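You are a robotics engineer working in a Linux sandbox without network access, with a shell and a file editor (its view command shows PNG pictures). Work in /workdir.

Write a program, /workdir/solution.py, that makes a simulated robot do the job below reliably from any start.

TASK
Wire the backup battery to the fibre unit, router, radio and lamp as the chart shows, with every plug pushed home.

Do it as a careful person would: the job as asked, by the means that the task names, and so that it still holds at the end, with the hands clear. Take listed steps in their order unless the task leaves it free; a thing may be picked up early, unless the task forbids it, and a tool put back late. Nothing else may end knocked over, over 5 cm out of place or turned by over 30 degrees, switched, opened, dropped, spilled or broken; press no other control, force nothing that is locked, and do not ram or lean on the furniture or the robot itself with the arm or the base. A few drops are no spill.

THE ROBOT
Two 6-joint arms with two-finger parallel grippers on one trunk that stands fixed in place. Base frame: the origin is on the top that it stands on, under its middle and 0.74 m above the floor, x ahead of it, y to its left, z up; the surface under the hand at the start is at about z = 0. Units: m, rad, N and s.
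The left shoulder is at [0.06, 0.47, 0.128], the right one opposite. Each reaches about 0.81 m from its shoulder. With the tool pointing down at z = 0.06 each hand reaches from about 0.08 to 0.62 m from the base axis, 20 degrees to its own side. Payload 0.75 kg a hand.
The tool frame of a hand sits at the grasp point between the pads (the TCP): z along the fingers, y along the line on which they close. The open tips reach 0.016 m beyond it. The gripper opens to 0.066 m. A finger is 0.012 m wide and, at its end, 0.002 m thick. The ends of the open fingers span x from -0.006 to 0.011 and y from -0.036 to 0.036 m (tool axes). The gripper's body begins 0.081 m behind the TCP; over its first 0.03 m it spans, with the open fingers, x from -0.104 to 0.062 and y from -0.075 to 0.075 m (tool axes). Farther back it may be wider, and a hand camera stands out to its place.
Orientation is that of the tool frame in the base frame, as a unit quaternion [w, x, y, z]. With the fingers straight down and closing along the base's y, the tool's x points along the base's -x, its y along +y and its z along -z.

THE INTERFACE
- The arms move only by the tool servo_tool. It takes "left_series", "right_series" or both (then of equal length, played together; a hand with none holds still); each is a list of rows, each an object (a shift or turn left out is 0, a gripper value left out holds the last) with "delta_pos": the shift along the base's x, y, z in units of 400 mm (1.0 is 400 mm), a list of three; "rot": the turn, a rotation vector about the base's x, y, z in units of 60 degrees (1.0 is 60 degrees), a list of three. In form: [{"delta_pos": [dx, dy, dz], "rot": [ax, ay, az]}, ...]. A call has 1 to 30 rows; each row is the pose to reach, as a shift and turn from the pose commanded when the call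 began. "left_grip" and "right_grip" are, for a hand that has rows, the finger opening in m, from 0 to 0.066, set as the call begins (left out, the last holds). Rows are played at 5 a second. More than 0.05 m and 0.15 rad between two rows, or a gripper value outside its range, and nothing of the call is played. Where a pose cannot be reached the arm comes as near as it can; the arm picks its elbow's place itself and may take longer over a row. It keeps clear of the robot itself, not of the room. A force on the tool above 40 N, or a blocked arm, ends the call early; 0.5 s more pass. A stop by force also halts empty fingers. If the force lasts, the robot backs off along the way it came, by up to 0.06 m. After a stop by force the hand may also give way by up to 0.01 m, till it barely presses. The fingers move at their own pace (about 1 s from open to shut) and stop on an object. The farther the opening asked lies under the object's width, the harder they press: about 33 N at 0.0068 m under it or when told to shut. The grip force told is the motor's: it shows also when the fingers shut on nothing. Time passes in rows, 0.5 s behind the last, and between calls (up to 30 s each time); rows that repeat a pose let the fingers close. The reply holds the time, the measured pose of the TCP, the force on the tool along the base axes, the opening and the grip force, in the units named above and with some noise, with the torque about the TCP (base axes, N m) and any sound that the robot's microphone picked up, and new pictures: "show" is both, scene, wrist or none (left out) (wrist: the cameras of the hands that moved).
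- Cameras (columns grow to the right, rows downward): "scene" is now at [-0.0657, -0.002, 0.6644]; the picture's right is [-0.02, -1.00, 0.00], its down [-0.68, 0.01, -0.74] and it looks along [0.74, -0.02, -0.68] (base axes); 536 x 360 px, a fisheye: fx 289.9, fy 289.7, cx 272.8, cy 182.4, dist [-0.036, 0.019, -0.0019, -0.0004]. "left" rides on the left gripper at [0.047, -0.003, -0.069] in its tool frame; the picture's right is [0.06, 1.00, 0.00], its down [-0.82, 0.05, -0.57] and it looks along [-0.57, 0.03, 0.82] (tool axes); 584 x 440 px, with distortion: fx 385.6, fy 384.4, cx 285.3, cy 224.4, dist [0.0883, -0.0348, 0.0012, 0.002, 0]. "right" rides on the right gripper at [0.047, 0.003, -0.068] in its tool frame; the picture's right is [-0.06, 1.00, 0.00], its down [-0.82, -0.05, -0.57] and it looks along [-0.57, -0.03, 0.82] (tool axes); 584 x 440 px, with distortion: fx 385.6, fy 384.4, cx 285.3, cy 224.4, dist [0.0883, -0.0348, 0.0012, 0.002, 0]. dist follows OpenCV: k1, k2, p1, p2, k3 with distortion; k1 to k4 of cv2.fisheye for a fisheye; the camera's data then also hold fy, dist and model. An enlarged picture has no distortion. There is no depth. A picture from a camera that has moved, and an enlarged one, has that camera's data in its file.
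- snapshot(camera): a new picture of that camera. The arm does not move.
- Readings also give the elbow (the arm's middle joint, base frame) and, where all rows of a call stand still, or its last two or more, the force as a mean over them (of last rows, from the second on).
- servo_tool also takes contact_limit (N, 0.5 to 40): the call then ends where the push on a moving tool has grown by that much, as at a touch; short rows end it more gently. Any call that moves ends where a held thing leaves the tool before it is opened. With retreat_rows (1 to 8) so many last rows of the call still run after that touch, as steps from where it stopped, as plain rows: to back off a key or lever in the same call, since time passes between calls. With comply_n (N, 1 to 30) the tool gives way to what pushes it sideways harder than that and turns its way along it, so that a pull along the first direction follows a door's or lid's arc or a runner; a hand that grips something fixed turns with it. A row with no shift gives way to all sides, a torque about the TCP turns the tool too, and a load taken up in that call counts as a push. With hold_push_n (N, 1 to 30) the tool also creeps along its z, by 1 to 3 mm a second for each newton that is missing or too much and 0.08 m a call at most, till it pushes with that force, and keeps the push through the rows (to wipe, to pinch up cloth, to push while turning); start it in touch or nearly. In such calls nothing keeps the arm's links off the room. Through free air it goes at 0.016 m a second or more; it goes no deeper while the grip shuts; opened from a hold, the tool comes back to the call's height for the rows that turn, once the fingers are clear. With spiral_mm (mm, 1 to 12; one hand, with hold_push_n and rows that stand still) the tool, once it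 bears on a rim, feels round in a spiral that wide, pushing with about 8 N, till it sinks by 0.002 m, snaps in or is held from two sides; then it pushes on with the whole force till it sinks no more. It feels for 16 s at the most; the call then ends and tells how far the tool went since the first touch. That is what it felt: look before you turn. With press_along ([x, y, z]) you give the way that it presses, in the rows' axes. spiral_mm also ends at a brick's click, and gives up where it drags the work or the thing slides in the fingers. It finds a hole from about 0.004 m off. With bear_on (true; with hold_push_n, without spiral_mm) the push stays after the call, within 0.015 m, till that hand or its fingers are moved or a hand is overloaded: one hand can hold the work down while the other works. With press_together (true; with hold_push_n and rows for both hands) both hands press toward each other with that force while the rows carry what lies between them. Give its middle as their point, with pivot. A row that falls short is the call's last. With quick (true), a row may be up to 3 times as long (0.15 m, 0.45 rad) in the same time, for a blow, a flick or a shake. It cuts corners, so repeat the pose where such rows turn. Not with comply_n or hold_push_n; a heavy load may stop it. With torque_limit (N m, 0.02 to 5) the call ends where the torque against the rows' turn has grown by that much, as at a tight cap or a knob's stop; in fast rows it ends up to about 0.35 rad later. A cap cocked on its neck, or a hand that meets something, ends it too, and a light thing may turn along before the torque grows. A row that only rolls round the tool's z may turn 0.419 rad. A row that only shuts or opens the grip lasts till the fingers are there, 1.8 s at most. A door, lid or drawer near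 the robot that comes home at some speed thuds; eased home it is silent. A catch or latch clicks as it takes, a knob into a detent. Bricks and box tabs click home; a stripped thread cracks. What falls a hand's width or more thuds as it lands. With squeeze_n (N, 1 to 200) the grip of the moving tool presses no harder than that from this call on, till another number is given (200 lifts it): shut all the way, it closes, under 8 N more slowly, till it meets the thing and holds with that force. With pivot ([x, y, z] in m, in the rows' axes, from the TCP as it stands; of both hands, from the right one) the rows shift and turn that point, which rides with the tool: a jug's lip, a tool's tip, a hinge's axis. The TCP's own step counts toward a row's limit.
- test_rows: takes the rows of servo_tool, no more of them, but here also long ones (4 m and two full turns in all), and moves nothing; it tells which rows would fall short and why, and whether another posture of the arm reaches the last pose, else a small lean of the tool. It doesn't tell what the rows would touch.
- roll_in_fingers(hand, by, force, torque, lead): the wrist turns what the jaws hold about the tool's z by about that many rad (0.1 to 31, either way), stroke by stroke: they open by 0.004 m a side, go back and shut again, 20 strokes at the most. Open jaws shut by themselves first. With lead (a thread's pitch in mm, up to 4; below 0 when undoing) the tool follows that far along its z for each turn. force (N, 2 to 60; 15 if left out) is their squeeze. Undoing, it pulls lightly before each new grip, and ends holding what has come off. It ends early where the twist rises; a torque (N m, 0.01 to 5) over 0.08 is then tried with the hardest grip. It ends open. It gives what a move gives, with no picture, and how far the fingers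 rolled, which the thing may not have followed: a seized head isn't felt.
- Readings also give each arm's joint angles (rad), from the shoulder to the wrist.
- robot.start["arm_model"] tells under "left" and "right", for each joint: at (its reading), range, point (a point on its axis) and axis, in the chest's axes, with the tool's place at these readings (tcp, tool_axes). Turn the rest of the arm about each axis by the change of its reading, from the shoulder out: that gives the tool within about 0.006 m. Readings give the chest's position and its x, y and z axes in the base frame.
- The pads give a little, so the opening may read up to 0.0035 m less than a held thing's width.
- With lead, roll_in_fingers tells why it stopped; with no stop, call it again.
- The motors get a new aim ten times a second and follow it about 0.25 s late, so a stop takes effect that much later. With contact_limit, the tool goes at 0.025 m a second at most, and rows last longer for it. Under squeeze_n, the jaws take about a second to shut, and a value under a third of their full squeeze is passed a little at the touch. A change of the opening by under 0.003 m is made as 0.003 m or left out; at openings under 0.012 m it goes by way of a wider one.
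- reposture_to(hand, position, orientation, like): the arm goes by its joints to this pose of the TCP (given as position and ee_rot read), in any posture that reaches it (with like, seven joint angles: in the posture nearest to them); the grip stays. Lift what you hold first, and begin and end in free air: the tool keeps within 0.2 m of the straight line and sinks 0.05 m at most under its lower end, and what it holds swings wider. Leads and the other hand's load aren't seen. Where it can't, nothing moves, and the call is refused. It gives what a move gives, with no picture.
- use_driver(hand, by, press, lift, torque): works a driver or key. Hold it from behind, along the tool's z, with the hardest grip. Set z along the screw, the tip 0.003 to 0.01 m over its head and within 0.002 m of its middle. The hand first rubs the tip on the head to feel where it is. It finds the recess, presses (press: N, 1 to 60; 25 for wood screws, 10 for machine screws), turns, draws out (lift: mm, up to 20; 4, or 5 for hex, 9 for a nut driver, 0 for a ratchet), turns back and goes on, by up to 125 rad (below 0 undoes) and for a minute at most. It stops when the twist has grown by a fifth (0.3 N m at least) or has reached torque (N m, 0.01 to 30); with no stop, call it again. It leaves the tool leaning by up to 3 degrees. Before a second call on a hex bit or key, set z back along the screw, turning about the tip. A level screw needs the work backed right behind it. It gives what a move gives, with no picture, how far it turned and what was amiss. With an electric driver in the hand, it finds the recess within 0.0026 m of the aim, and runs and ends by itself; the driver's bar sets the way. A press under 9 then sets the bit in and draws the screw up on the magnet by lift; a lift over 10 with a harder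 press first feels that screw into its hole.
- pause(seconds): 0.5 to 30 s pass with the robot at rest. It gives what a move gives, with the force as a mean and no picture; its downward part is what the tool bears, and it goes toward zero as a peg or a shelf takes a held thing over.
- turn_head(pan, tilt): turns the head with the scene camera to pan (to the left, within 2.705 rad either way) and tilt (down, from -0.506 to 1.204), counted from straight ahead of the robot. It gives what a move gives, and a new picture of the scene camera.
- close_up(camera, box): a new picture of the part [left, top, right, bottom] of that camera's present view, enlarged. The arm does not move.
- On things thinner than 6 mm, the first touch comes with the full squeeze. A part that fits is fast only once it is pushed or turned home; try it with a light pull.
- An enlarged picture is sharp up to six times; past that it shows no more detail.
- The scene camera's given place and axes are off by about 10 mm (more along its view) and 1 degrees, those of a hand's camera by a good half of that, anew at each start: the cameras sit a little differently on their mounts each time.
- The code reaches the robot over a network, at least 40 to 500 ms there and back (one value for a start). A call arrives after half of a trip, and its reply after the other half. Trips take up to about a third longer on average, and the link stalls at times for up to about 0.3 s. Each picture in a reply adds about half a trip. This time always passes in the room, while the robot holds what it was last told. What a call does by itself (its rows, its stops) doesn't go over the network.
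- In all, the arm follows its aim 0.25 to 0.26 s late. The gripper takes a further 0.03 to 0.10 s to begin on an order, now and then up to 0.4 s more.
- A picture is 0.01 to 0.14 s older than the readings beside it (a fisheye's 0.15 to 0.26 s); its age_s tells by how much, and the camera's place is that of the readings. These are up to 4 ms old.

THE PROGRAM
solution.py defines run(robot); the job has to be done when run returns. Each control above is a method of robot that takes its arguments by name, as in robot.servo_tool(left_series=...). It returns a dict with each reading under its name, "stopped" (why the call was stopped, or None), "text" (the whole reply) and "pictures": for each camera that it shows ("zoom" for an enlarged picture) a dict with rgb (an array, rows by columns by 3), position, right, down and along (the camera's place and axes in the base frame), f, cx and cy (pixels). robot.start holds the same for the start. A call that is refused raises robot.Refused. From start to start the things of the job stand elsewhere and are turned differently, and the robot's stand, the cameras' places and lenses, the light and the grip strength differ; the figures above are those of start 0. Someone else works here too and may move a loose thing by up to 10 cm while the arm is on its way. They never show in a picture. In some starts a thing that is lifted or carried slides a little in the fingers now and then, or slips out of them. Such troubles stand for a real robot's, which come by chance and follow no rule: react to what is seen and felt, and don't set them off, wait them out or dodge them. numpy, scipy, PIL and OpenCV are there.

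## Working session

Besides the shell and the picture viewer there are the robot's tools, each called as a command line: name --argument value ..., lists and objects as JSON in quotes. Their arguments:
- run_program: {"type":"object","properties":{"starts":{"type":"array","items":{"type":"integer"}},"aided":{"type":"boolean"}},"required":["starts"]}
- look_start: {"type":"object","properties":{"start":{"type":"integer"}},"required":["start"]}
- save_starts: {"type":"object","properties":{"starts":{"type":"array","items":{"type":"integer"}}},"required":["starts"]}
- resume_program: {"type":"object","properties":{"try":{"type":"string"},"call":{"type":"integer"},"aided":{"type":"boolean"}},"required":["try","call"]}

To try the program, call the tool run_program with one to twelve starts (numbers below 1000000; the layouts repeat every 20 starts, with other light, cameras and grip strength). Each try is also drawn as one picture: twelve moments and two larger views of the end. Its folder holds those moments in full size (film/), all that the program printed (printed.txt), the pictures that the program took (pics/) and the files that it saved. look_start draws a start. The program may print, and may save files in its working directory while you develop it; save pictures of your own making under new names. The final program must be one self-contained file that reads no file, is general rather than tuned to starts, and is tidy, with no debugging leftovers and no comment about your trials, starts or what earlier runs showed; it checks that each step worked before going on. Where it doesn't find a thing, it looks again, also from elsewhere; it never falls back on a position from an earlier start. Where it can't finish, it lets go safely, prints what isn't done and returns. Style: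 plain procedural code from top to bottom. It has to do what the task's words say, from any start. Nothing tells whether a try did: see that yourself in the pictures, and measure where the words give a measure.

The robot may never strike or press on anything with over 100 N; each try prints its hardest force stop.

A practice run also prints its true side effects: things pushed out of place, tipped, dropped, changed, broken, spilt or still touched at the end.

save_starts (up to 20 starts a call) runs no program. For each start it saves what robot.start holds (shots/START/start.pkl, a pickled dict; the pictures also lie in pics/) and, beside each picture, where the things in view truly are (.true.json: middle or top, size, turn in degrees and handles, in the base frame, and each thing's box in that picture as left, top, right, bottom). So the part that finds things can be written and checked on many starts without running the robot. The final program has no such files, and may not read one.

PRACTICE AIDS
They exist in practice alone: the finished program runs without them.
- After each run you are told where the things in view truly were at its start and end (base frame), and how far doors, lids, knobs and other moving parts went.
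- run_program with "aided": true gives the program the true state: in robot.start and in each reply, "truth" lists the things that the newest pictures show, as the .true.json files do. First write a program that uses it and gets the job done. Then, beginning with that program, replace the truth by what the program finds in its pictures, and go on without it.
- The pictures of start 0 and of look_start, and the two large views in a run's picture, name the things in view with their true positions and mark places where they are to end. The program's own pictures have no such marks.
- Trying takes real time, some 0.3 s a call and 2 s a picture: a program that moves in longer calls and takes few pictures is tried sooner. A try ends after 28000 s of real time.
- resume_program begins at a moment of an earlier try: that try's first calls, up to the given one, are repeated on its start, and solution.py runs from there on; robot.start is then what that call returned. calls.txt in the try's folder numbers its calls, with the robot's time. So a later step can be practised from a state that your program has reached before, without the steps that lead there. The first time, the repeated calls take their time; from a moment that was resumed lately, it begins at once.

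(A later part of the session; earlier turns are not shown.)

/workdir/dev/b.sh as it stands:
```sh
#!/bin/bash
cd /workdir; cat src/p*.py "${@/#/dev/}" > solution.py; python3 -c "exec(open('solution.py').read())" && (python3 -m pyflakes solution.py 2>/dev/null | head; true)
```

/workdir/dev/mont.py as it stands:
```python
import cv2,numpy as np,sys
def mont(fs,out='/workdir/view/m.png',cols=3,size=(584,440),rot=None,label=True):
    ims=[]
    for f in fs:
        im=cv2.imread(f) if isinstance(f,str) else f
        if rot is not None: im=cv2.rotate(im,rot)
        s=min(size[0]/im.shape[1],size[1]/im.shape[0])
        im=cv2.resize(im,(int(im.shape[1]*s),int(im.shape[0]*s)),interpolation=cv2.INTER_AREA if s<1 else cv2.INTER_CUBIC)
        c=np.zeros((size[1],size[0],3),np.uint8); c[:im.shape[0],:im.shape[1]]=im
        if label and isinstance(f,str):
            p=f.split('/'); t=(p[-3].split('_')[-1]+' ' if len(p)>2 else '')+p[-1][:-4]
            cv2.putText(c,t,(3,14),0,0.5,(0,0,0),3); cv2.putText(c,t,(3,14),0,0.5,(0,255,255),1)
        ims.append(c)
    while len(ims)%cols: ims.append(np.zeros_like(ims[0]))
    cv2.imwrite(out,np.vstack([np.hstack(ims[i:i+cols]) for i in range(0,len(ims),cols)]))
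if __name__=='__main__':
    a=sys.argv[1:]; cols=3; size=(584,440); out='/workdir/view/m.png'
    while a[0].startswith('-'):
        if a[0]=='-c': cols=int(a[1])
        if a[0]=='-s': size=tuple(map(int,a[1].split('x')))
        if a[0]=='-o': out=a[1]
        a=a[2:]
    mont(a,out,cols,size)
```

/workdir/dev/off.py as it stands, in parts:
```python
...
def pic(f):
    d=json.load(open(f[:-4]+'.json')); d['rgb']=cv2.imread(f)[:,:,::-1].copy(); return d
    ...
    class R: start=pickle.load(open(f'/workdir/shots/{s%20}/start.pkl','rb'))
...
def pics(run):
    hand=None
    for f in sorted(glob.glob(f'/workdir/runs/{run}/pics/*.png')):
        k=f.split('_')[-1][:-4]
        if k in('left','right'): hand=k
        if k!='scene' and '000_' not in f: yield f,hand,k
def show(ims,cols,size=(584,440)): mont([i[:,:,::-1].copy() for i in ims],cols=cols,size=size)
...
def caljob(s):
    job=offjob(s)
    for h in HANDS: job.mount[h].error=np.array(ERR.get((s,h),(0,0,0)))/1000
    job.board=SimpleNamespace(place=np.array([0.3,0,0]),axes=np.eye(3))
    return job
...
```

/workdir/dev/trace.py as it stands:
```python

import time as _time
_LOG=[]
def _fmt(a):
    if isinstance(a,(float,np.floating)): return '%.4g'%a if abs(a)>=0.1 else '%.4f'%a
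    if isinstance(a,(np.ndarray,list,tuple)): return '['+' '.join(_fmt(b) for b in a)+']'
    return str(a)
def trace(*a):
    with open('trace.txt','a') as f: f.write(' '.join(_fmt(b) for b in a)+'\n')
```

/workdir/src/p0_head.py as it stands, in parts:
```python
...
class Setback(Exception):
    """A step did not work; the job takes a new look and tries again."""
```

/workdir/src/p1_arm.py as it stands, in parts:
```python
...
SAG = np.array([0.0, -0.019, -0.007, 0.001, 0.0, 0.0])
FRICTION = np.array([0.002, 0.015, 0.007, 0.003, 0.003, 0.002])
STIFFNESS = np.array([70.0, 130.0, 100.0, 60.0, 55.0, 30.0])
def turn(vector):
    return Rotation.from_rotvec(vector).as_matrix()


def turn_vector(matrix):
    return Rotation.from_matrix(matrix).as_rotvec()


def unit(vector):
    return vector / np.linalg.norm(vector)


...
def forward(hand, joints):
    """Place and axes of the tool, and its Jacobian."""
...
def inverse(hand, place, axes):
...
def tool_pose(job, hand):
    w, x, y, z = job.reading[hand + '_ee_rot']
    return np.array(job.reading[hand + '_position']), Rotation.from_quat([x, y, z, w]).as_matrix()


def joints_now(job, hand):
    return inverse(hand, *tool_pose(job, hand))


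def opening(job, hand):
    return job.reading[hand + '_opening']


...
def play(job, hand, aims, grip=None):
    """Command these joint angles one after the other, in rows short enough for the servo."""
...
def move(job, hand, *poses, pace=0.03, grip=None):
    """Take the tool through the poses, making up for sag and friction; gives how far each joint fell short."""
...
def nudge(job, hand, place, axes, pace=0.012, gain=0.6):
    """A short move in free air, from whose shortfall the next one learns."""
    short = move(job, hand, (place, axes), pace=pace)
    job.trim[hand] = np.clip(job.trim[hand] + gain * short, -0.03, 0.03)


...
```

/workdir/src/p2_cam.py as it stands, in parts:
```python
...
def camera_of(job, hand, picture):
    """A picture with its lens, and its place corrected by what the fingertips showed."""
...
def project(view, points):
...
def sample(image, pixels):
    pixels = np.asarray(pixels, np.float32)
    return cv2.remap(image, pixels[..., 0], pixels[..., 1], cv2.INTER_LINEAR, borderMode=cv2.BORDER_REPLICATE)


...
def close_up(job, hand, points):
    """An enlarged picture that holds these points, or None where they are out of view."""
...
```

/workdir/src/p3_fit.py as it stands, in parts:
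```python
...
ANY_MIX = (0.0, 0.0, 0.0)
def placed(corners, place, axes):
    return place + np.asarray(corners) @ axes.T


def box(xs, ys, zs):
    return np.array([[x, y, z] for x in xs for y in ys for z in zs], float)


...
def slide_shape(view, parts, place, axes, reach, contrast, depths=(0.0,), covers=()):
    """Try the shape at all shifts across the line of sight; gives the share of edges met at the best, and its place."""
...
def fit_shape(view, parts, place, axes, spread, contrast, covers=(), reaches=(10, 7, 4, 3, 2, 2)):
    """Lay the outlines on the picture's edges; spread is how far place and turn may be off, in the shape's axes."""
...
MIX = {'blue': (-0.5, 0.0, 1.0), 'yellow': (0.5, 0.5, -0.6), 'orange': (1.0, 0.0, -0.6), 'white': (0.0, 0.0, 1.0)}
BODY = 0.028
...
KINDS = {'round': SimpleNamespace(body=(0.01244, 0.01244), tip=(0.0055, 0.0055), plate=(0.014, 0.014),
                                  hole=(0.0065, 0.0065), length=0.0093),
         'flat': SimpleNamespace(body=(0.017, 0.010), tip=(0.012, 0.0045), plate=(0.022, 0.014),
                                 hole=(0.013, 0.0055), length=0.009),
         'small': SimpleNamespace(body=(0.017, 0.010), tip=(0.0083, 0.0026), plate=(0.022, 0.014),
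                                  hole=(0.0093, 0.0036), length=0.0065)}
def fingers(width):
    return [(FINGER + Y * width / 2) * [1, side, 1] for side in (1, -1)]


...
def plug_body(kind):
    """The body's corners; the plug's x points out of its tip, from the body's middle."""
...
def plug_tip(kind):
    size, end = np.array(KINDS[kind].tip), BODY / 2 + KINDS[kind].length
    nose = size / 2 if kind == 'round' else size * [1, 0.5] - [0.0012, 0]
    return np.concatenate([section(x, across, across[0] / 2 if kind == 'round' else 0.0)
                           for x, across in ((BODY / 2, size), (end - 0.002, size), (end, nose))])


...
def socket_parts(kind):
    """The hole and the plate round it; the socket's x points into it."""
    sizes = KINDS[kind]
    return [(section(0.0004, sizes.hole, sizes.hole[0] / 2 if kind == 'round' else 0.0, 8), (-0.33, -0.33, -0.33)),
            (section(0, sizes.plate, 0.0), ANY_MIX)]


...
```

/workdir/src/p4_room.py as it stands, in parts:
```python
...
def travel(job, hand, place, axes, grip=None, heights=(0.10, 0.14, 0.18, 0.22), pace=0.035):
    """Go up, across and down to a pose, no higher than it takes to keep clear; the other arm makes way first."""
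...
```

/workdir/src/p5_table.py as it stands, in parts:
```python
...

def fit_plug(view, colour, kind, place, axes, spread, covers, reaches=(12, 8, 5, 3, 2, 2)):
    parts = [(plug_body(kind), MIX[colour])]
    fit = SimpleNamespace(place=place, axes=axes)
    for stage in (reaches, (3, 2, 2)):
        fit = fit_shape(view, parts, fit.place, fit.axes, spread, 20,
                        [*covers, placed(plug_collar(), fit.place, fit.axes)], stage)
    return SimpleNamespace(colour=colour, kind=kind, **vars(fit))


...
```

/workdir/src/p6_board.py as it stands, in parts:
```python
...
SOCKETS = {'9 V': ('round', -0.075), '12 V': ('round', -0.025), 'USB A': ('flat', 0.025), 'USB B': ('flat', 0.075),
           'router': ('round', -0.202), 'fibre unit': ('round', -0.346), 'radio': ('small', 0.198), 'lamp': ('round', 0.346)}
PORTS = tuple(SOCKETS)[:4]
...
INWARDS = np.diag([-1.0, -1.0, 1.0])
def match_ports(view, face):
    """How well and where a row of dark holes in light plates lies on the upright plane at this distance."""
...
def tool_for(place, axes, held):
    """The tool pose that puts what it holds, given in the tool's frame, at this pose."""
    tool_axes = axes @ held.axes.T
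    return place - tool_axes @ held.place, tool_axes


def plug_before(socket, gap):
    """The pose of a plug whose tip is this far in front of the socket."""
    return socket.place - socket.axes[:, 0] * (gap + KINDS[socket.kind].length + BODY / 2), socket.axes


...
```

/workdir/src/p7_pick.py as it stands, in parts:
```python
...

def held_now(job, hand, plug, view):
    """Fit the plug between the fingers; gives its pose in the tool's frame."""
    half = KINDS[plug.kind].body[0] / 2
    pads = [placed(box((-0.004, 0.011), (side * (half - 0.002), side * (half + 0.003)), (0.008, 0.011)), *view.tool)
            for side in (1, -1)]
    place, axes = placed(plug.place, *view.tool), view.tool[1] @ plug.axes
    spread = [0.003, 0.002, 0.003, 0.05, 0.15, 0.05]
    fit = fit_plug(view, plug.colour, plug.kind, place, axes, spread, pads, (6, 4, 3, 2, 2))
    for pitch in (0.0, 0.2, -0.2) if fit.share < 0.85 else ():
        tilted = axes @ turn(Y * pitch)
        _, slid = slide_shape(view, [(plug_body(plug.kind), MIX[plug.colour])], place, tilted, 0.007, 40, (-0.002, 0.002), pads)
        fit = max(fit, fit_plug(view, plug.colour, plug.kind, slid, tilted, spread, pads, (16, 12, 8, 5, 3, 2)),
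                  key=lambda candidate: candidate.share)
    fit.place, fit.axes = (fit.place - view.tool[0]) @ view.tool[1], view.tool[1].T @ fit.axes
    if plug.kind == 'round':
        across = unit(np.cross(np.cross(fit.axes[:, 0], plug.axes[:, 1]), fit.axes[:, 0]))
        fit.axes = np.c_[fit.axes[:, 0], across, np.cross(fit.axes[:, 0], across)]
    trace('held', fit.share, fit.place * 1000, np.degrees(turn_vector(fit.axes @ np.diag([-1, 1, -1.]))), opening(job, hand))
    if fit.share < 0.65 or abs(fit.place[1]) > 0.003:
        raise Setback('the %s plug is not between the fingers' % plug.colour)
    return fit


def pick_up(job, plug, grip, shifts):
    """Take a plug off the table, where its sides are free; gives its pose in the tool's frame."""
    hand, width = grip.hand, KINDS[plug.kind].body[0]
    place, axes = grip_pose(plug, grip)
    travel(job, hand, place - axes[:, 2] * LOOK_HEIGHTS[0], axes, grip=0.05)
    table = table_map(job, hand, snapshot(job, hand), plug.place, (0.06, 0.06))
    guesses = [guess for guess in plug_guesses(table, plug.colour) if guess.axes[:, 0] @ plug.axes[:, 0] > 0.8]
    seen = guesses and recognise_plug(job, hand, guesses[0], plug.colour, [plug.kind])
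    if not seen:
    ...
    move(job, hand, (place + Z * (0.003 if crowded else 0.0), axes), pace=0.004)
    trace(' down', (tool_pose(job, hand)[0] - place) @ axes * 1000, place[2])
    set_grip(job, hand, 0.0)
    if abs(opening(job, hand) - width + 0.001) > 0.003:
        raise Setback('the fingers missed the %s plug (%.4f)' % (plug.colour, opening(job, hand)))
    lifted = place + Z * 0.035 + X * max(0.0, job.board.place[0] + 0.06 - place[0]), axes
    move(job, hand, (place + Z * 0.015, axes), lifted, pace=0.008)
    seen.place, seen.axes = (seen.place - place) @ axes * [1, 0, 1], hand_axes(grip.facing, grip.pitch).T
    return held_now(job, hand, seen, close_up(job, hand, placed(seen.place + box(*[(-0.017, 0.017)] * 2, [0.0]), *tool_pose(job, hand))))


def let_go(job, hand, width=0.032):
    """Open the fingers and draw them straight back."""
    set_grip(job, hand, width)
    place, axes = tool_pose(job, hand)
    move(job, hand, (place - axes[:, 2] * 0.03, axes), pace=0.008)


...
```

View /workdir/view/m.png

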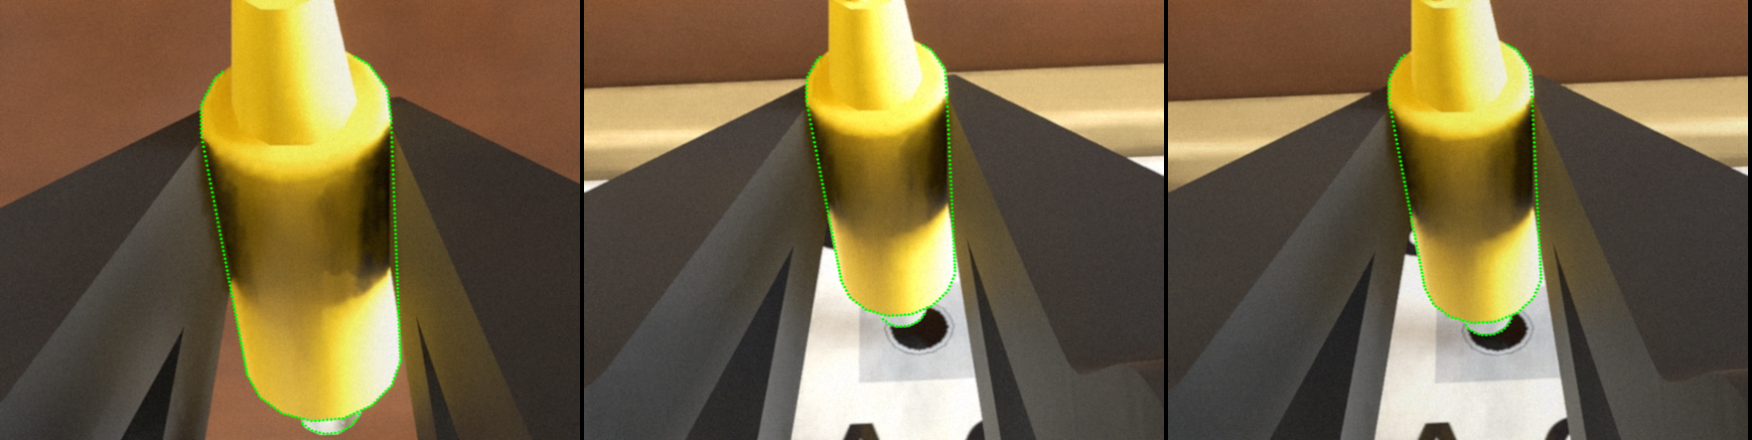

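```bash
cd /workdir; python3 - <<'E'
f='src/p5_table.py'; s=open(f).read()
s=s.replace('''    parts = [(plug_body(kind), MIX[colour])]
    fit = SimpleNamespace(place=place, axes=axes)
    for stage in (reaches, (3, 2, 2)):
        fit = fit_shape(view, parts, fit.place, fit.axes, spread, 20,
''','''    fit = SimpleNamespace(place=place, axes=axes)
    for mix, contrast, stage in ((MIX[colour], 20, reaches), (ANY_MIX, 12, (3, 2, 2))):
        fit = fit_shape(view, [(plug_body(kind), mix)], fit.place, fit.axes, spread, contrast,
''')
s=s.replace("reaches=(12, 8, 5, 3, 2, 2)):","reaches=(12, 8, 5, 3, 2)):")
open(f,'w').write(s)
f='src/p7_pick.py'; s=open(f).read()
a=s.index('def held_now'); b=s.index('def pick_up')
s=s[:a]+'''def held_now(job, hand, plug):
    """Look at the plug between the fingers; gives its pose in the tool's frame."""
    view = close_up(job, hand, placed(plug.place + box(*[(-0.017, 0.017)] * 2, [0.0]), *tool_pose(job, hand)))
    half = KINDS[plug.kind].body[0] / 2
    pads = [placed(box((-0.004, 0.010), (side * (half - 0.002), side * (half + 0.003)), (0.0105, 0.011)), *view.tool)
            for side in (1, -1)]
    place, axes = placed(plug.place, *view.tool), view.tool[1] @ plug.axes
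    spread = [0.003, 0.002, 0.003, 0.2 if plug.kind == 'round' else 0.03, 0.15, 0.05]
    fit = max((fit_plug(view, plug.colour, plug.kind, place, axes @ turn(X * roll), spread, pads, (8, 6, 4, 3))
               for roll in ((0.0, 0.2) if plug.kind == 'round' else (0.0,))), key=lambda candidate: candidate.share)
    for pitch in (0.0, 0.2, -0.2) if fit.share < 0.8 else ():
        tilted = axes @ turn(Y * pitch)
        _, slid = slide_shape(view, [(plug_body(plug.kind), MIX[plug.colour])], place, tilted, 0.007, 40, (-0.002, 0.002), pads)
        fit = max(fit, fit_plug(view, plug.colour, plug.kind, slid, tilted, spread, pads, (16, 12, 8, 5, 3)),
                  key=lambda candidate: candidate.share)
    fit.place, fit.axes = (fit.place - view.tool[0]) @ view.tool[1], view.tool[1].T @ fit.axes
    if plug.kind == 'round':
        across = unit(np.cross(np.cross(fit.axes[:, 0], plug.axes[:, 1]), fit.axes[:, 0]))
        fit.axes = np.c_[fit.axes[:, 0], across, np.cross(fit.axes[:, 0], across)]
    fit.tip = fit.place + fit.axes[:, 0] * (BODY / 2 + KINDS[plug.kind].length)
    trace('held', fit.share, fit.place * 1000, fit.tip * 1000, np.degrees(turn_vector(fit.axes @ np.diag([-1, 1, -1.]))), opening(job, hand))
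    if fit.share < 0.55 or abs(fit.place[1]) > 0.003:
        raise Setback('the %s plug is not between the fingers' % plug.colour)
    return fit


'''+s[b:]
s=s.replace("    return held_now(job, hand, seen, close_up(job, hand, placed(seen.place + box(*[(-0.017, 0.017)] * 2, [0.0]), *tool_pose(job, hand))))","    return held_now(job, hand, seen)")
open(f,'w').write(s)
E
cat > src/p8_push.py <<'E'
# ---------------------------------------------------------------- pushing a plug into its socket

def sight(job, hand, held, socket, reach, spread):
    """Look at the socket past the held plug; gives the socket as it is seen, with how the tip stands to it."""
    view = close_up(job, hand, placed(box([0.0], *[(-0.011 - reach, 0.011 + reach)] * 2), socket.place, socket.axes))
    if view is None:
        raise Setback('the socket of the %s is out of view' % socket.name)
    pose = placed(held.place, *view.tool), view.tool[1] @ held.axes
    covers = ([placed(corners, *view.tool) for corners in fingers(opening(job, hand))]
              + [placed(corners, *pose) for corners in (plug_body(held.kind), plug_tip(held.kind))])
    parts = socket_parts(socket.kind)
    _, place = slide_shape(view, parts, socket.place, socket.axes, reach, 40, np.linspace(-reach, reach, 5) * (reach > 0.005), covers)
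    along = unit(socket.place - view.place)
    place = place - along * ((place - socket.place) @ socket.axes[:, 0]) / (along @ socket.axes[:, 0]) * (reach <= 0.005)
    fit = fit_shape(view, parts, place, socket.axes, spread, 10, covers)
    seen = SimpleNamespace(**{**vars(socket), **vars(fit)})
    seen.miss = (placed(held.tip, *view.tool) - seen.place) @ seen.axes
    trace(' sight', fit.share, 'miss', seen.miss * 1000, np.degrees(turn_vector(seen.axes.T @ pose[1])), 'at', fit.place * 1000,
          np.degrees(turn_vector(fit.axes @ INWARDS)), 'F', job.reading[hand + '_contact_force'])
    return seen


FAR_SPREAD = [0.003] * 3 + [0.03] * 3
NEAR_SPREAD = [0.0001, 0.002, 0.002] + [0.002] * 3


def approach(job, hand, held, socket):
    """Bring the tip up to the hole in shorter and shorter steps, looking after each."""
    travel(job, hand, *tool_for(*plug_before(socket, 0.024), held), heights=(0.06, 0.08, 0.12, 0.16), pace=0.02)
    held = held_now(job, hand, held)
    seen = sight(job, hand, held, socket, 0.012, FAR_SPREAD)
    for gap in (0.015, 0.009, 0.005, 0.0025):
        nudge(job, hand, *tool_for(*plug_before(seen, gap), held), pace=0.003, gain=0.9)
        seen = sight(job, hand, held, seen, 0.004, FAR_SPREAD if gap > 0.012 else NEAR_SPREAD)
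    return held, seen


def press(job, hand, held, axes, way, force):
    """Aim the joints so that the tip, where it is, pushes along a way, with the tool in these axes."""
    joints = inverse(hand, placed(held.tip, *tool_pose(job, hand)) - axes @ held.tip, axes)
    torques = forward(hand, joints)[2].T @ np.r_[force * way, np.cross(axes @ held.tip, force * way)]
    aim = joints + SAG + job.trim[hand] + FRICTION * job.way[hand] + torques / STIFFNESS
    play(job, hand, list(np.linspace(job.aim[hand], aim, 5)[1:]) + [aim])
    return joints - joints_now(job, hand)


E
cat > dev/d4.py <<'E'
import pickle
def save(job,**kw):
    d={k:v for k,v in vars(job).items() if k not in('robot','reading')}; d['reading']={k:v for k,v in job.reading.items() if k!='pictures'}
    d.update(kw); pickle.dump(d,open('job.pkl','wb'))
def load(robot,run):
    job=SimpleNamespace(**pickle.load(open('/workdir/runs/%s/job.pkl'%run,'rb'))); job.robot=robot; return job
def run(robot):
    job=load(robot,'022_start0'); hand=job.hand; held=job.held; socket=job.sockets['fibre unit']
    held=held_now(job,hand,held)
    move(job,hand,tool_for(*plug_before(socket,0.035),held),pace=0.005)
    held,seen=approach(job,hand,held,socket)
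    save(job,held=held,seen=seen,hand=hand)
    place,axes=tool_for(*plug_before(seen,-0.006),held)
    move(job,hand,(place,axes),pace=0.002)
    trace('in',(tool_pose(job,hand)[0]-place)@seen.axes*1000,job.reading['text'][-200:])
    held=held_now(job,hand,held); sight(job,hand,held,seen,0.003,NEAR_SPREAD)
    for F in (6,10,15,20,25,30):
        short=press(job,hand,held,axes,seen.axes[:,0],F)
        trace('press',F,(tool_pose(job,hand)[0]-place)@seen.axes*1000,np.degrees(short),job.clicked)
        held=held_now(job,hand,held); sight(job,hand,held,seen,0.003,NEAR_SPREAD)
    press(job,hand,held,axes,seen.axes[:,0],0)
    held=held_now(job,hand,held); sight(job,hand,held,seen,0.003,NEAR_SPREAD)
    let_go(job,hand)
    close_up(job,hand,placed(box((-0.03,0),*[(-0.016,0.016)]*2),seen.place,seen.axes))
E
dev/b.sh trace.py d4.py
```

```text
(no output)
```

resume_program --try "022_start0" --call 86

```text
start 0: the program crashed; ended at 181 s after 26 calls; force stops 1, the hardest at 40 N; side effects: bk yellow lead b is still touched; picture: runs/023_start0/film.png
truly, at the start (base frame, m): yellow lead middle [0.447, -0.094, 0.003]; yellow round plug middle [0.478, 0.149, 0.006], turned 7.0 degrees; yellow round plug middle [0.386, -0.333, 0.006], turned 170.0 degrees; blue lead middle [0.4, -0.004, 0.004]; blue round plug middle [0.407, 0.242, 0.006], turned 3.0 degrees; blue round plug middle [0.424, -0.248, 0.006], turned -162.0 degrees; white lead middle [0.516, -0.017, 0.003]; white flat plug middle [0.485, -0.26, 0.005], turned 173.0 degrees; white small flat plug middle [0.548, 0.226, 0.005], turned -7.0 degrees; orange lead middle [0.457, 0.096, 0.003]; orange flat plug middle [0.377, -0.128, 0.005], turned 148.0 degrees
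truly, at the end (base frame, m): yellow lead middle [0.452, -0.196, 0.014]; yellow round plug middle [0.481, 0.043, 0.006], turned 0.0 degrees; yellow round plug middle [0.329, -0.37, 0.042], turned 90.0 degrees; blue lead middle [0.456, -0.006, 0.004]; blue round plug middle [0.447, 0.238, 0.006], turned -6.0 degrees; blue round plug middle [0.467, -0.25, 0.006], turned 179.0 degrees; white lead middle [0.516, -0.017, 0.003]; white flat plug middle [0.484, -0.26, 0.005], turned 174.0 degrees; white small flat plug middle [0.548, 0.226, 0.005], turned -7.0 degrees; orange lead middle [0.457, 0.096, 0.003]; orange flat plug middle [0.377, -0.128, 0.005], turned 148.0 degrees
Traceback (most recent call last):
  File "solution.py", line 982, in run
    short=press(job,hand,held,axes,seen.axes[:,0],F)
  File "solution.py", line 952, in press
    play(job, hand, list(np.linspace(job.aim[hand], aim, 5)[1:]) + [aim])
    ~~~~^^^^^^^^^^^^^^^^^^^^^^^^^^^^^^^^^^^^^^^^^^^^^^^^^^^^^^^^^^^^^^^^^
  File "solution.py", line 152, in play
    raise Setback('the %s arm stopped: %s' % (hand, job.reading['stopped']))
<run_path>.Setback: the right arm stopped: stopped in row 4 (right hand): the force on the tool passed its limit at 40 N (the readings are from after the stop); the commanded pose is now the measured one
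```

```bash
cd /workdir; d=$(ls -d runs/* | tail -1); echo $d; cat $d/trace.txt; ls $d/pics/*.png | tail -30 | xargs -n1 basename | tr '\n' ' '
```

```text
runs/023_start0
held 0.9194 [-1.071 0.0852 13.56] [-23.08 0.0096 21.22] [0.0284 19.19 0.1846] 0.0108
held 0.9291 [-0.9881 0.0766 13.4] [-22.96 -0.0315 21.16] [0.0415 19.45 0.264] 0.0108
 sight 0.8179 miss [-22.31 0.6889 -2.925] [-4.057 -1.502 -1.218] at [316 -373.6 41.99] [-3.766 -1.006 1.574] F [2.6 -0.4 3.6]
 sight 0.7736 miss [-13.3 -0.3462 -0.775] [-0.0626 -0.453 0.2674] at [317 -373.4 42.2] [-3.646 -1.164 1.268] F [10.6 3.5 -1.9]
 sight 0.7046 miss [-8.861 -1.122 0.9979] [-0.0081 -0.3562 0.3598] at [317 -373.4 42.35] [-3.669 -1.147 1.263] F [10.6 2.5 -2]
 sight 0.7215 miss [-4.75 -2.003 0.4205] [-0.2982 -0.0948 -0.3156] at [316.9 -373.4 42.41] [-3.688 -1.116 1.257] F [9.1 2.7 -2.5]
 sight 0.7776 miss [-2.438 -1.059 1.073] [0.0141 -0.0803 -0.0497] at [316.9 -373.5 42.27] [-3.667 -1.099 1.275] F [9.5 2.3 -3.5]
in [-3.933 0.694 0.6196] ]
right joints allow a turn about the tool's z of: [5.76, -0.175]
chest position: [-0.0001, 0.0, 0.1282]
chest axes: [[1.0, 0.0, 0.0], [0.0, 1.0, 0.0], [0.0, 0.0, 1.0]]
head pan, tilt: [-0.021, 0.744]
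held 0.9511 [-1.125 0.1048 13.82] [-22.92 0.1494 22.07] [-0.0292 20.71 -0.1067] 0.0110
 sight 0.8124 miss [2.471 0.0194 -0.0120] [0.0968 1.594 0.2879] at [317 -373.3 42.38] [-3.589 -1.068 1.27] F [14.6 4 -5.2]
press 6 [-1.83 0.742 0.5552] [-0.1838 0.4382 -0.5673 0.1063 0.26 -0.3217] False
held 0.9803 [-0.9248 0.0882 13.63] [-22.58 -0.0285 22.22] [0.0466 21.64 0.285] 0.0110
 sight 0.9367 miss [4.644 0.0155 0.0402] [0.1198 2.053 -0.1034] at [316.9 -373.5 42.14] [-3.631 -1.098 1.3] F [14.9 3.4 -5.8]
press 10 [2.787 1.01 0.1222] [-0.2139 0.3756 -0.7609 0.0145 -0.0742 -0.4286] False
held 0.9785 [-0.7682 0.0578 13.51] [-22.39 -0.1555 22.18] [0.0913 21.86 0.5197] 0.0110
 sight 0.9431 miss [8.89 -0.0143 -0.1064] [0.3238 1.7 -0.4664] at [316.9 -373.4 42.47] [-3.611 -1.093 1.328] F [24.1 5.9 -4.7]
press 15 [10.39 0.8068 -0.3253] [-0.1491 0.1394 -0.7722 -0.4586 -0.7576 0.0676] False
held 0.9822 [6.433 0.0772 11.32] [-15.38 -0.0402 19.5] [0.0549 20.55 0.2849] 0.0110
 sight 0.9704 miss [9.499 0.3014 -0.0239] [-0.0583 -0.6343 -0.0740] at [316.9 -373.1 42.41] [-3.619 -1.097 1.308] F [32.7 8.3 -1]
110_zoom.png 111_zoom.png 114_zoom.png 115_zoom.png 118_zoom.png 120_zoom.png 122_zoom.png 124_zoom.png 126_zoom.png 127_zoom.png 130_zoom.png 131_zoom.png 133_zoom.png 134_zoom.png 136_zoom.png 137_zoom.png 
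```

```bash
cd /workdir; python3 dev/mont.py -c 4 -s 480x360 runs/023_start0/pics/{124,127,131,134,137,130,133,136}_zoom.png; tail -30 runs/023_start0/calls.txt; ls runs/023_start0
```

```text
83 156.7 s servo_tool
84 156.9 s close_up
85 158.4 s servo_tool
86 158.6 s close_up
87 158.8 s close_up
88 161.4 s servo_tool
89 163.0 s servo_tool
90 163.1 s close_up
91 163.4 s close_up
92 165.4 s servo_tool
93 165.6 s close_up
94 167.1 s servo_tool
95 167.3 s close_up
96 168.8 s servo_tool
97 169.0 s close_up
98 170.3 s servo_tool
99 170.5 s close_up
100 172.7 s servo_tool
101 172.8 s close_up
102 173.1 s close_up
103 174.8 s servo_tool
104 175.1 s close_up
105 175.3 s close_up
106 177.1 s servo_tool
107 177.3 s close_up
108 177.5 s close_up
109 179.3 s servo_tool
110 179.4 s close_up
111 179.8 s close_up
112 181.2 s servo_tool
calls.txt
film
film.png
job.pkl
pics
printed.txt
solution.py
trace.txt
```

View /workdir/view/m.png

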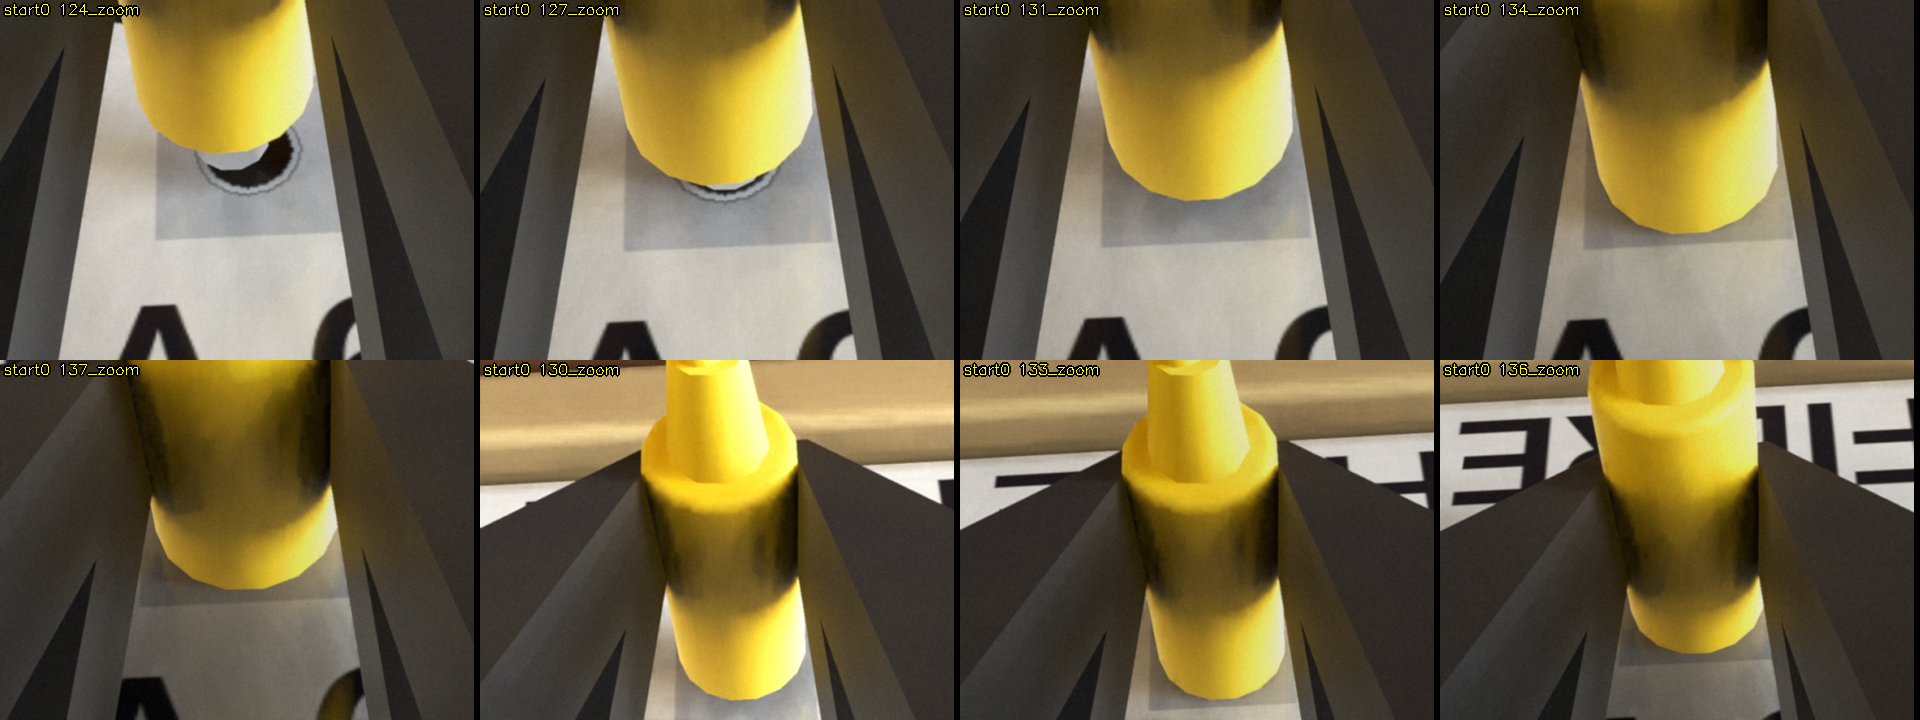

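```bash
cd /workdir; ls runs; ls runs/022_start0/film | head -20; python3 -c "
import json
d=json.load(open('shots/0/pics/000_scene.true.json'))
print(json.dumps(d)[:1500])"; ls runs/01[3-9]* -d
```

```text
002_start1
003_start0
004_start0
004_start1
004_start2
005_start0
006_start0
007_start0
008_start0
009_start0
010_start0
011_start0
012_start0
013_start0
014_start0
015_start0
016_start0
017_start0
017_start3
017_start5
018_start0
019_start0
019_start1
019_start2
019_start3
019_start4
019_start5
019_start6
019_start7
019_start8
019_start9
020_start0
021_start0
022_start0
023_start0
00_0s.png
01_11s.png
02_22s.png
03_42s.png
04_54s.png
05_69s.png
06_83s.png
07_96s.png
08_109s.png
09_132s.png
10_148s.png
11_159s.png
{"time_s": 0.0, "things": [{"name": "yellow lead", "centre": [0.447, -0.094, 0.003], "corners": [[0.481, 0.127, 0.006], [0.481, 0.127, 0.006], [0.39, -0.312, 0.006], [0.39, -0.312, 0.006]], "top_z": 0.006, "box": [231, 220, 380, 246]}, {"name": "yellow round plug", "centre": [0.478, 0.149, 0.006], "size": [0.012, 0.012, 0.048], "yaw": 7.0, "tilt": 90, "foot_top_z": [0.0, 0.013], "box": [214, 220, 231, 226]}, {"name": "yellow round plug", "centre": [0.386, -0.333, 0.006], "size": [0.012, 0.012, 0.048], "yaw": 170.0, "tilt": 90, "foot_top_z": [0.0, 0.013], "box": [379, 240, 395, 247]}, {"name": "blue lead", "centre": [0.4, -0.004, 0.004], "corners": [[0.418, -0.227, 0.006], [0.408, 0.22, 0.006], [0.408, 0.22, 0.006], [0.418, -0.227, 0.006]], "top_z": 0.008, "box": [196, 237, 351, 247]}, {"name": "blue round plug", "centre": [0.407, 0.242, 0.006], "size": [0.012, 0.012, 0.048], "yaw": 3.0, "tilt": 90, "foot_top_z": [-0.001, 0.013], "box": [181, 239, 197, 245]}, {"name": "blue round plug", "centre": [0.424, -0.248, 0.006], "size": [0.012, 0.012, 0.048], "yaw":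 -162.0, "tilt": 89, "foot_top_z": [-0.001, 0.014], "box": [351, 232, 364, 238]}, {"name": "white lead", "centre": [0.516, -0.017, 0.003], "corners": [[0.545, 0.206, 0.005], [0.545, 0.206, 0.005], [0.488, -0.239, 0.005], [0.488, -0.239, 0.005]], "top_z": 0.005, "box": [208, 206, 350, 220]}, {"name": "white flat plug", "centre": [0.485, -0.26, 0.005], "size": [0.017, 0.01, 0.047], "yaw": 173.0, "tilt": 90, "foot_top_z": [0.0,
runs/013_start0
runs/014_start0
runs/015_start0
runs/016_start0
runs/017_start0
runs/017_start3
runs/017_start5
runs/018_start0
runs/019_start0
runs/019_start1
runs/019_start2
runs/019_start3
runs/019_start4
runs/019_start5
runs/019_start6
runs/019_start7
runs/019_start8
runs/019_start9
```

View /workdir/runs/023_start0/film.png

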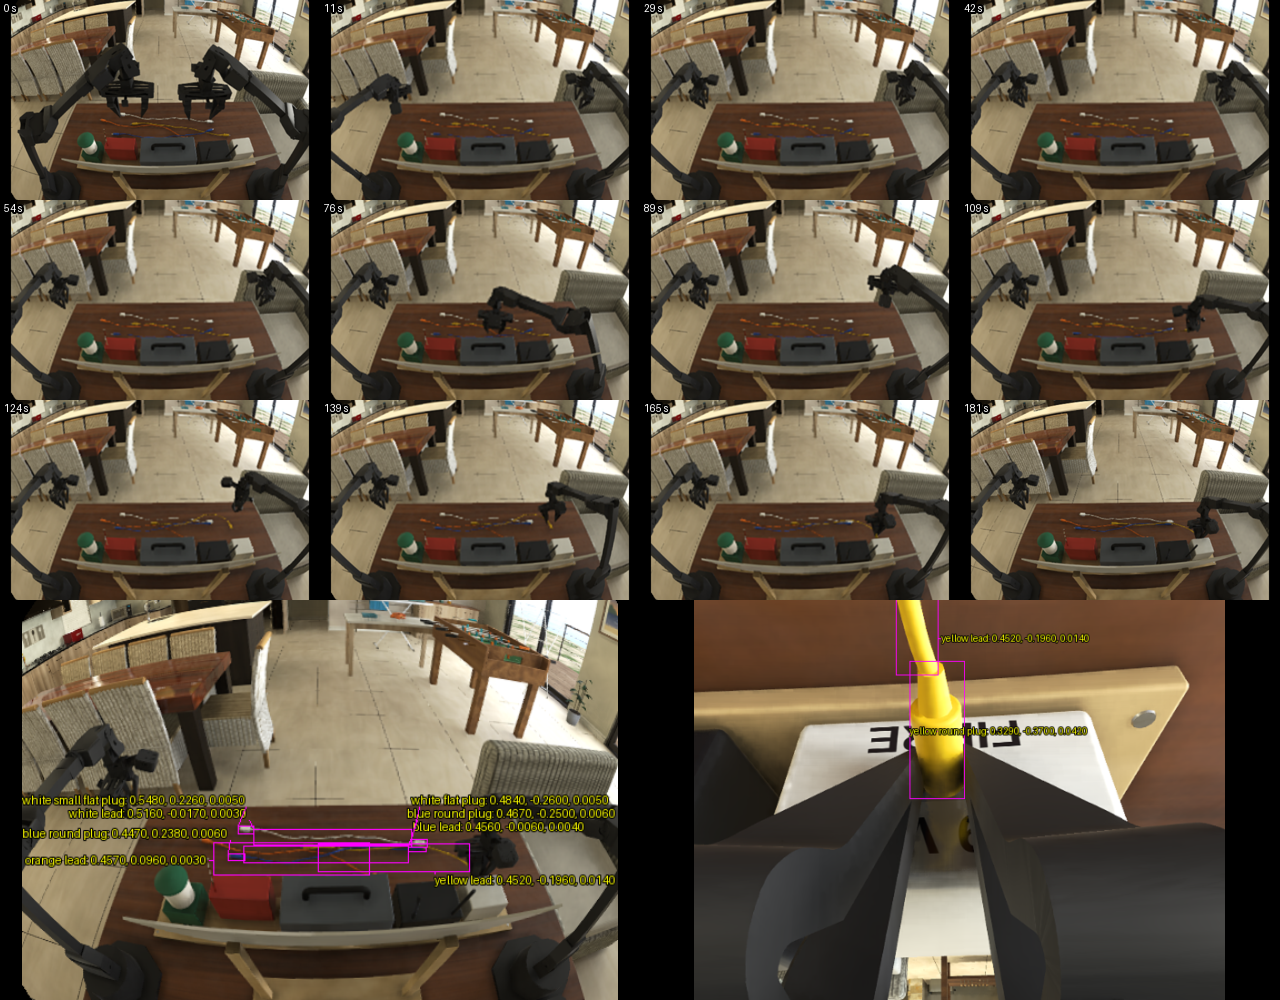

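```bash
cd /workdir; for r in 013 014 016 017 018 019 020; do d=$(ls -d runs/${r}_start0); echo $d $(ls $d/pics/*.png | xargs -n1 basename | sed 's/.png//' | tr '\n' ' '); done; tail -25 runs/019_start0/solution.py; python3 dev/mont.py -c 3 $(ls runs/019_start{0,3,5}/pics/*left.png | grep -v 000_ | head -9)
```

```text
runs/013_start0 106_zoom 110_zoom 112_zoom 114_zoom 116_zoom 119_zoom 121_zoom 123_zoom 125_zoom 128_zoom
runs/014_start0 000_left 000_right 000_scene 003_left 004_zoom 006_left 007_zoom 010_left 011_zoom 013_left 014_zoom 016_left
runs/016_start0 107_zoom 110_zoom 113_zoom 115_zoom
runs/017_start0 000_left 000_right 000_scene
runs/018_start0 000_left 000_right 000_scene
runs/019_start0 000_left 000_right 000_scene 006_left 009_left 010_zoom 012_left 014_left 017_left 020_left 027_zoom 033_zoom 042_zoom 051_zoom 057_right 060_right 061_zoom 063_right 065_right 068_right 071_right 075_zoom 080_zoom 085_zoom 091_zoom
runs/020_start0 000_left 000_right 000_scene
            p=aim_camera(job,hand,np.array([0.47,y*s,0.32]),[0.46,yt*s,0],10*s)
            assert reachable(hand,*p),(hand,y,inverse(hand,*p))
            move(job,hand,p); keep('survey',snap(hand),hand=hand)
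            if y==0.23:
                place,axes=tool_pose(job,hand)
                keep('tips',close_up(job,hand,place+np.array([[x,y,0.016] for x in(-0.015,0.015) for y in (-0.042,0.042)])@axes.T),hand=hand,op=opening(job,hand))
        for c,t in (((0.47,0.17,0.20),(0.31,0.05,0.04)),((0.49,0.28,0.20),(0.31,0.28,0.04))):
            p=aim_camera(job,hand,np.array(c)*[1,s,1],np.array(t)*[1,s,1],15*s)
            assert reachable(hand,*p),(hand,c,inverse(hand,*p))
            move(job,hand,p); keep('face',snap(hand),hand=hand)
        p=aim_camera(job,hand,np.array([0.49,0.30*s,0.25]),(0.12,0.0,0.27),40*s)
        if reachable(hand,*p): move(job,hand,p); keep('chart',snap(hand),hand=hand)
        else: print('chart',inverse(hand,*p),np.linalg.norm(wrist_offset(hand,*p)))
        for (n,left),t in list(truth.items()):
            if left!=(hand=='left'): continue
            c=np.array(t['centre']); axes=hand_axes(t['yaw']+90,15)
            if not reachable(hand,c+Z*0.07,axes): axes=hand_axes(t['yaw']-90,15)
            p=c+Z*(0.07 if c[0]>0.42 else 0.09)
            if not reachable(hand,p,axes): continue
            move(job,hand,(p*[1,1,0]+Z*0.17,axes),grip=0.036); settle(job,hand,p,axes)
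            keep('plug',close_up(job,hand,c+0.04*np.r_[np.eye(3)[:2],-np.eye(3)[:2]]),hand=hand,truth=t,err=tool_pose(job,hand)[0]-p)
            move(job,hand,(p*[1,1,0]+Z*0.17,axes))
        move(job,hand,(np.array([0.40,0.38*s,0.26]),hand_axes(60*s)),grip=0.066)
    pickle.dump((KEPT,truth,job.mount),open('kept.pkl','wb'))
    print([np.round(k['err']*1000,1).tolist() for k in KEPT if 'err' in k])
```

View /workdir/view/m.png

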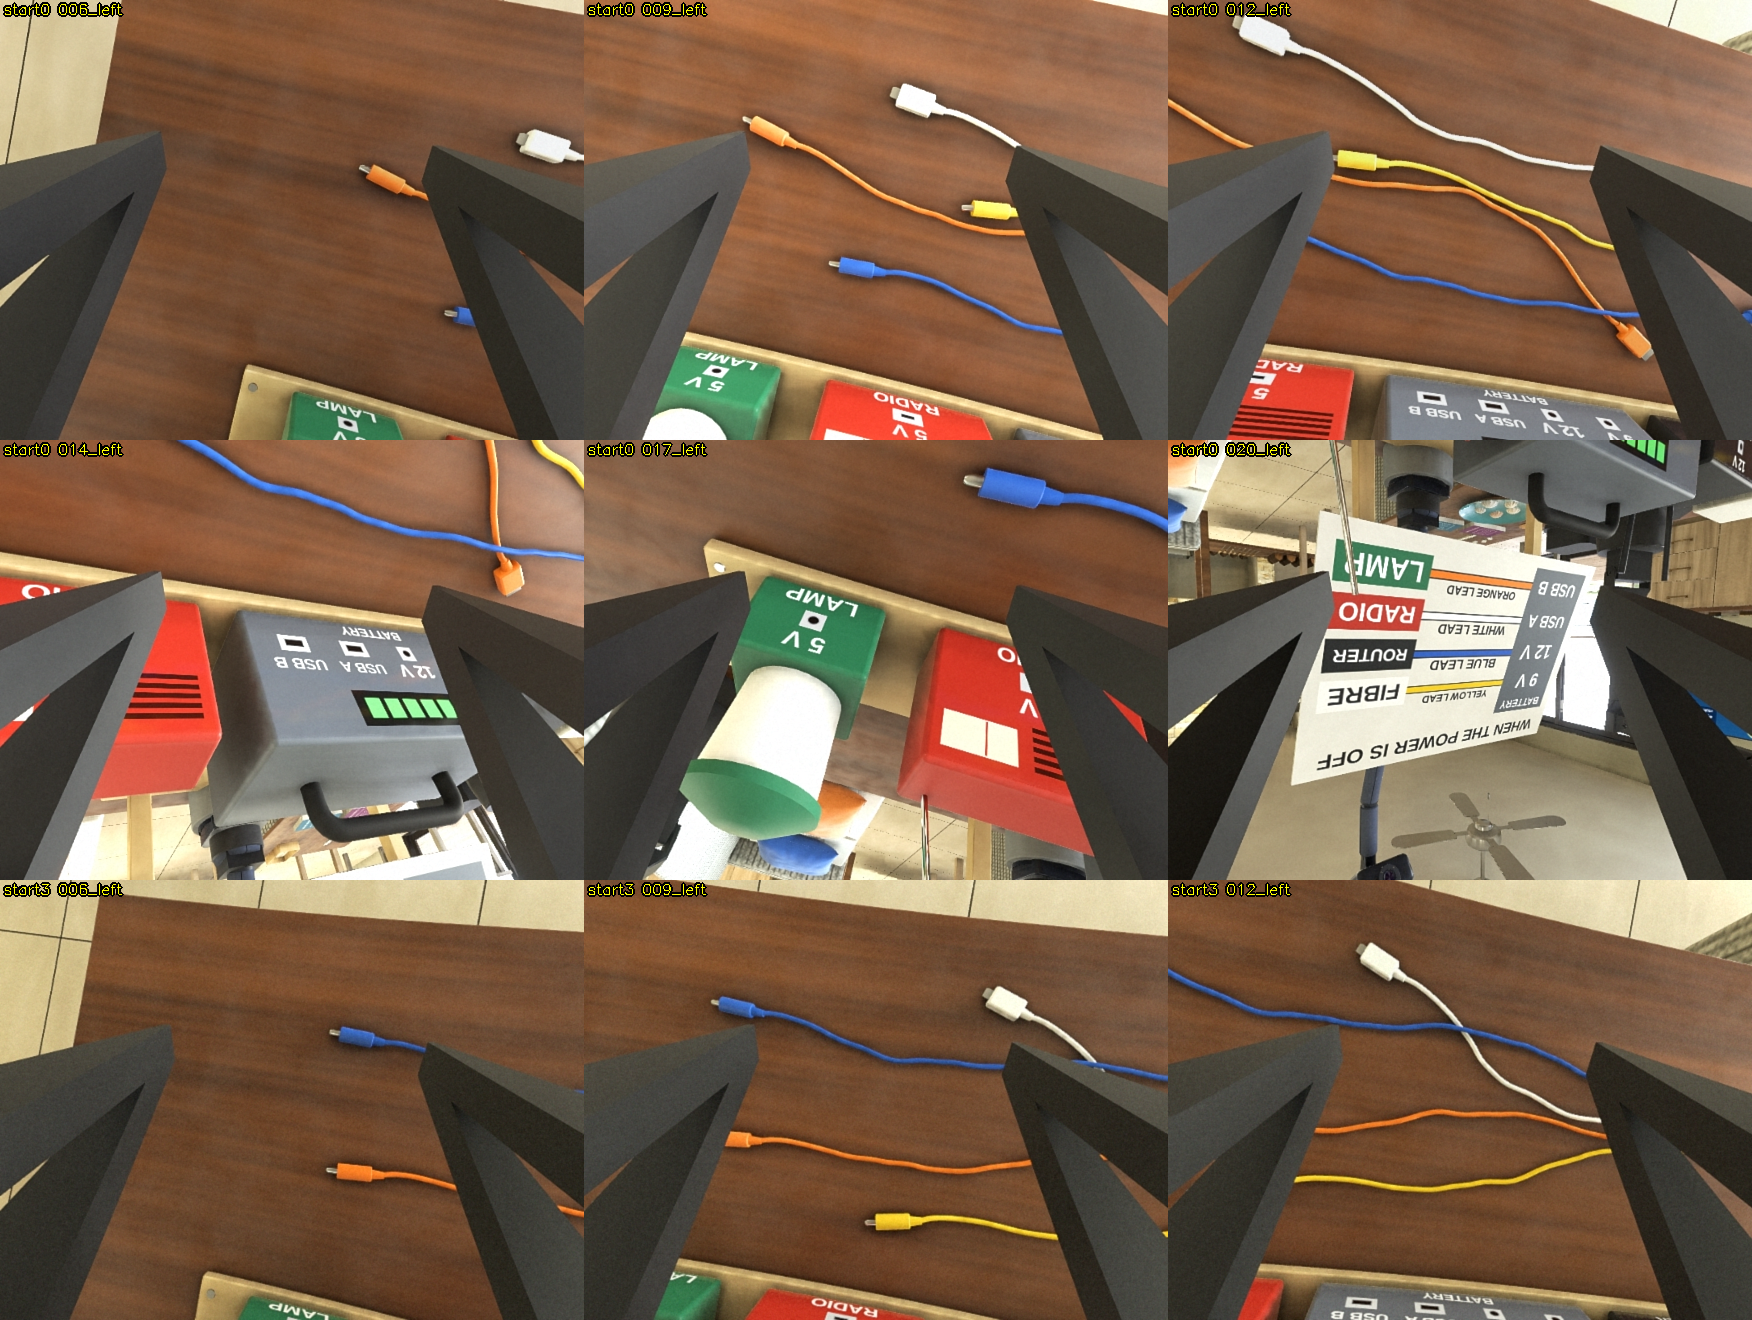

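```bash
cd /workdir; cat > dev/t11.py <<'E'
exec(open('/workdir/dev/off.py').read())
ims=[];ims2=[]
for s in range(10):
    job=caljob(s); K,T,M=pickle.load(open(f'/workdir/runs/019_start{s}/kept.pkl','rb'))
    allp=[(f,h) for f,h,k in pics(f'019_start{s}') if k!='zoom']
    L=[f for f,h in allp if h=='left']; R=[f for f,h in allp if h=='right']
    v=camera_of(job,'left',pic(L[3]))
    score,place=max((match_ports(v,face) for face in np.arange(0.23,0.385,0.005)),key=lambda m:m[0])
    parts=[(c-Y*SOCKETS[p][1],m) for p in PORTS for c,m in socket_parts(SOCKETS[p][0])]
    fit=fit_shape(v,parts,place,INWARDS,[0.01]*3+[0.05]*3,15,[],(4,3,2,2))
    print(s,round(score,2),fit.place,fit.share,L[5][-12:],R[-1][-13:])
    pickle.dump(fit.place,open(f'/workdir/runs/019_start{s}/board.pkl','wb'))
    v=camera_of(job,'left',pic(L[5]))
    ys,hs=np.arange(-0.26,0.26,0.001),np.arange(0.44,0.09,-0.001)
    H,Yy=np.meshgrid(hs,ys,indexing='ij')
    cells=np.stack([fit.place[0]-0.17-(H-0.143)*0.162,fit.place[1]+Yy,H],-1)
    ims.append(sample(v.rgb,project(v,cells)))
show(ims,4,(520,350))
E
python3 dev/t11.py
```

```text
0 0.49 [ 0.324 -0.023  0.038] 0.8053240556928989 020_left.png 071_right.pngTraceback (most recent call last):
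  File "/workdir/dev/t11.py", line 4, in <module>
    job=caljob(s); K,T,M=pickle.load(open(f'/workdir/runs/019_start{s}/kept.pkl','rb'))
                                     ~~~~^^^^^^^^^^^^^^^^^^^^^^^^^^^^^^^^^^^^^^^^^^^^^
FileNotFoundError: [Errno 2] No such file or directory: '/workdir/runs/019_start1/kept.pkl'
```

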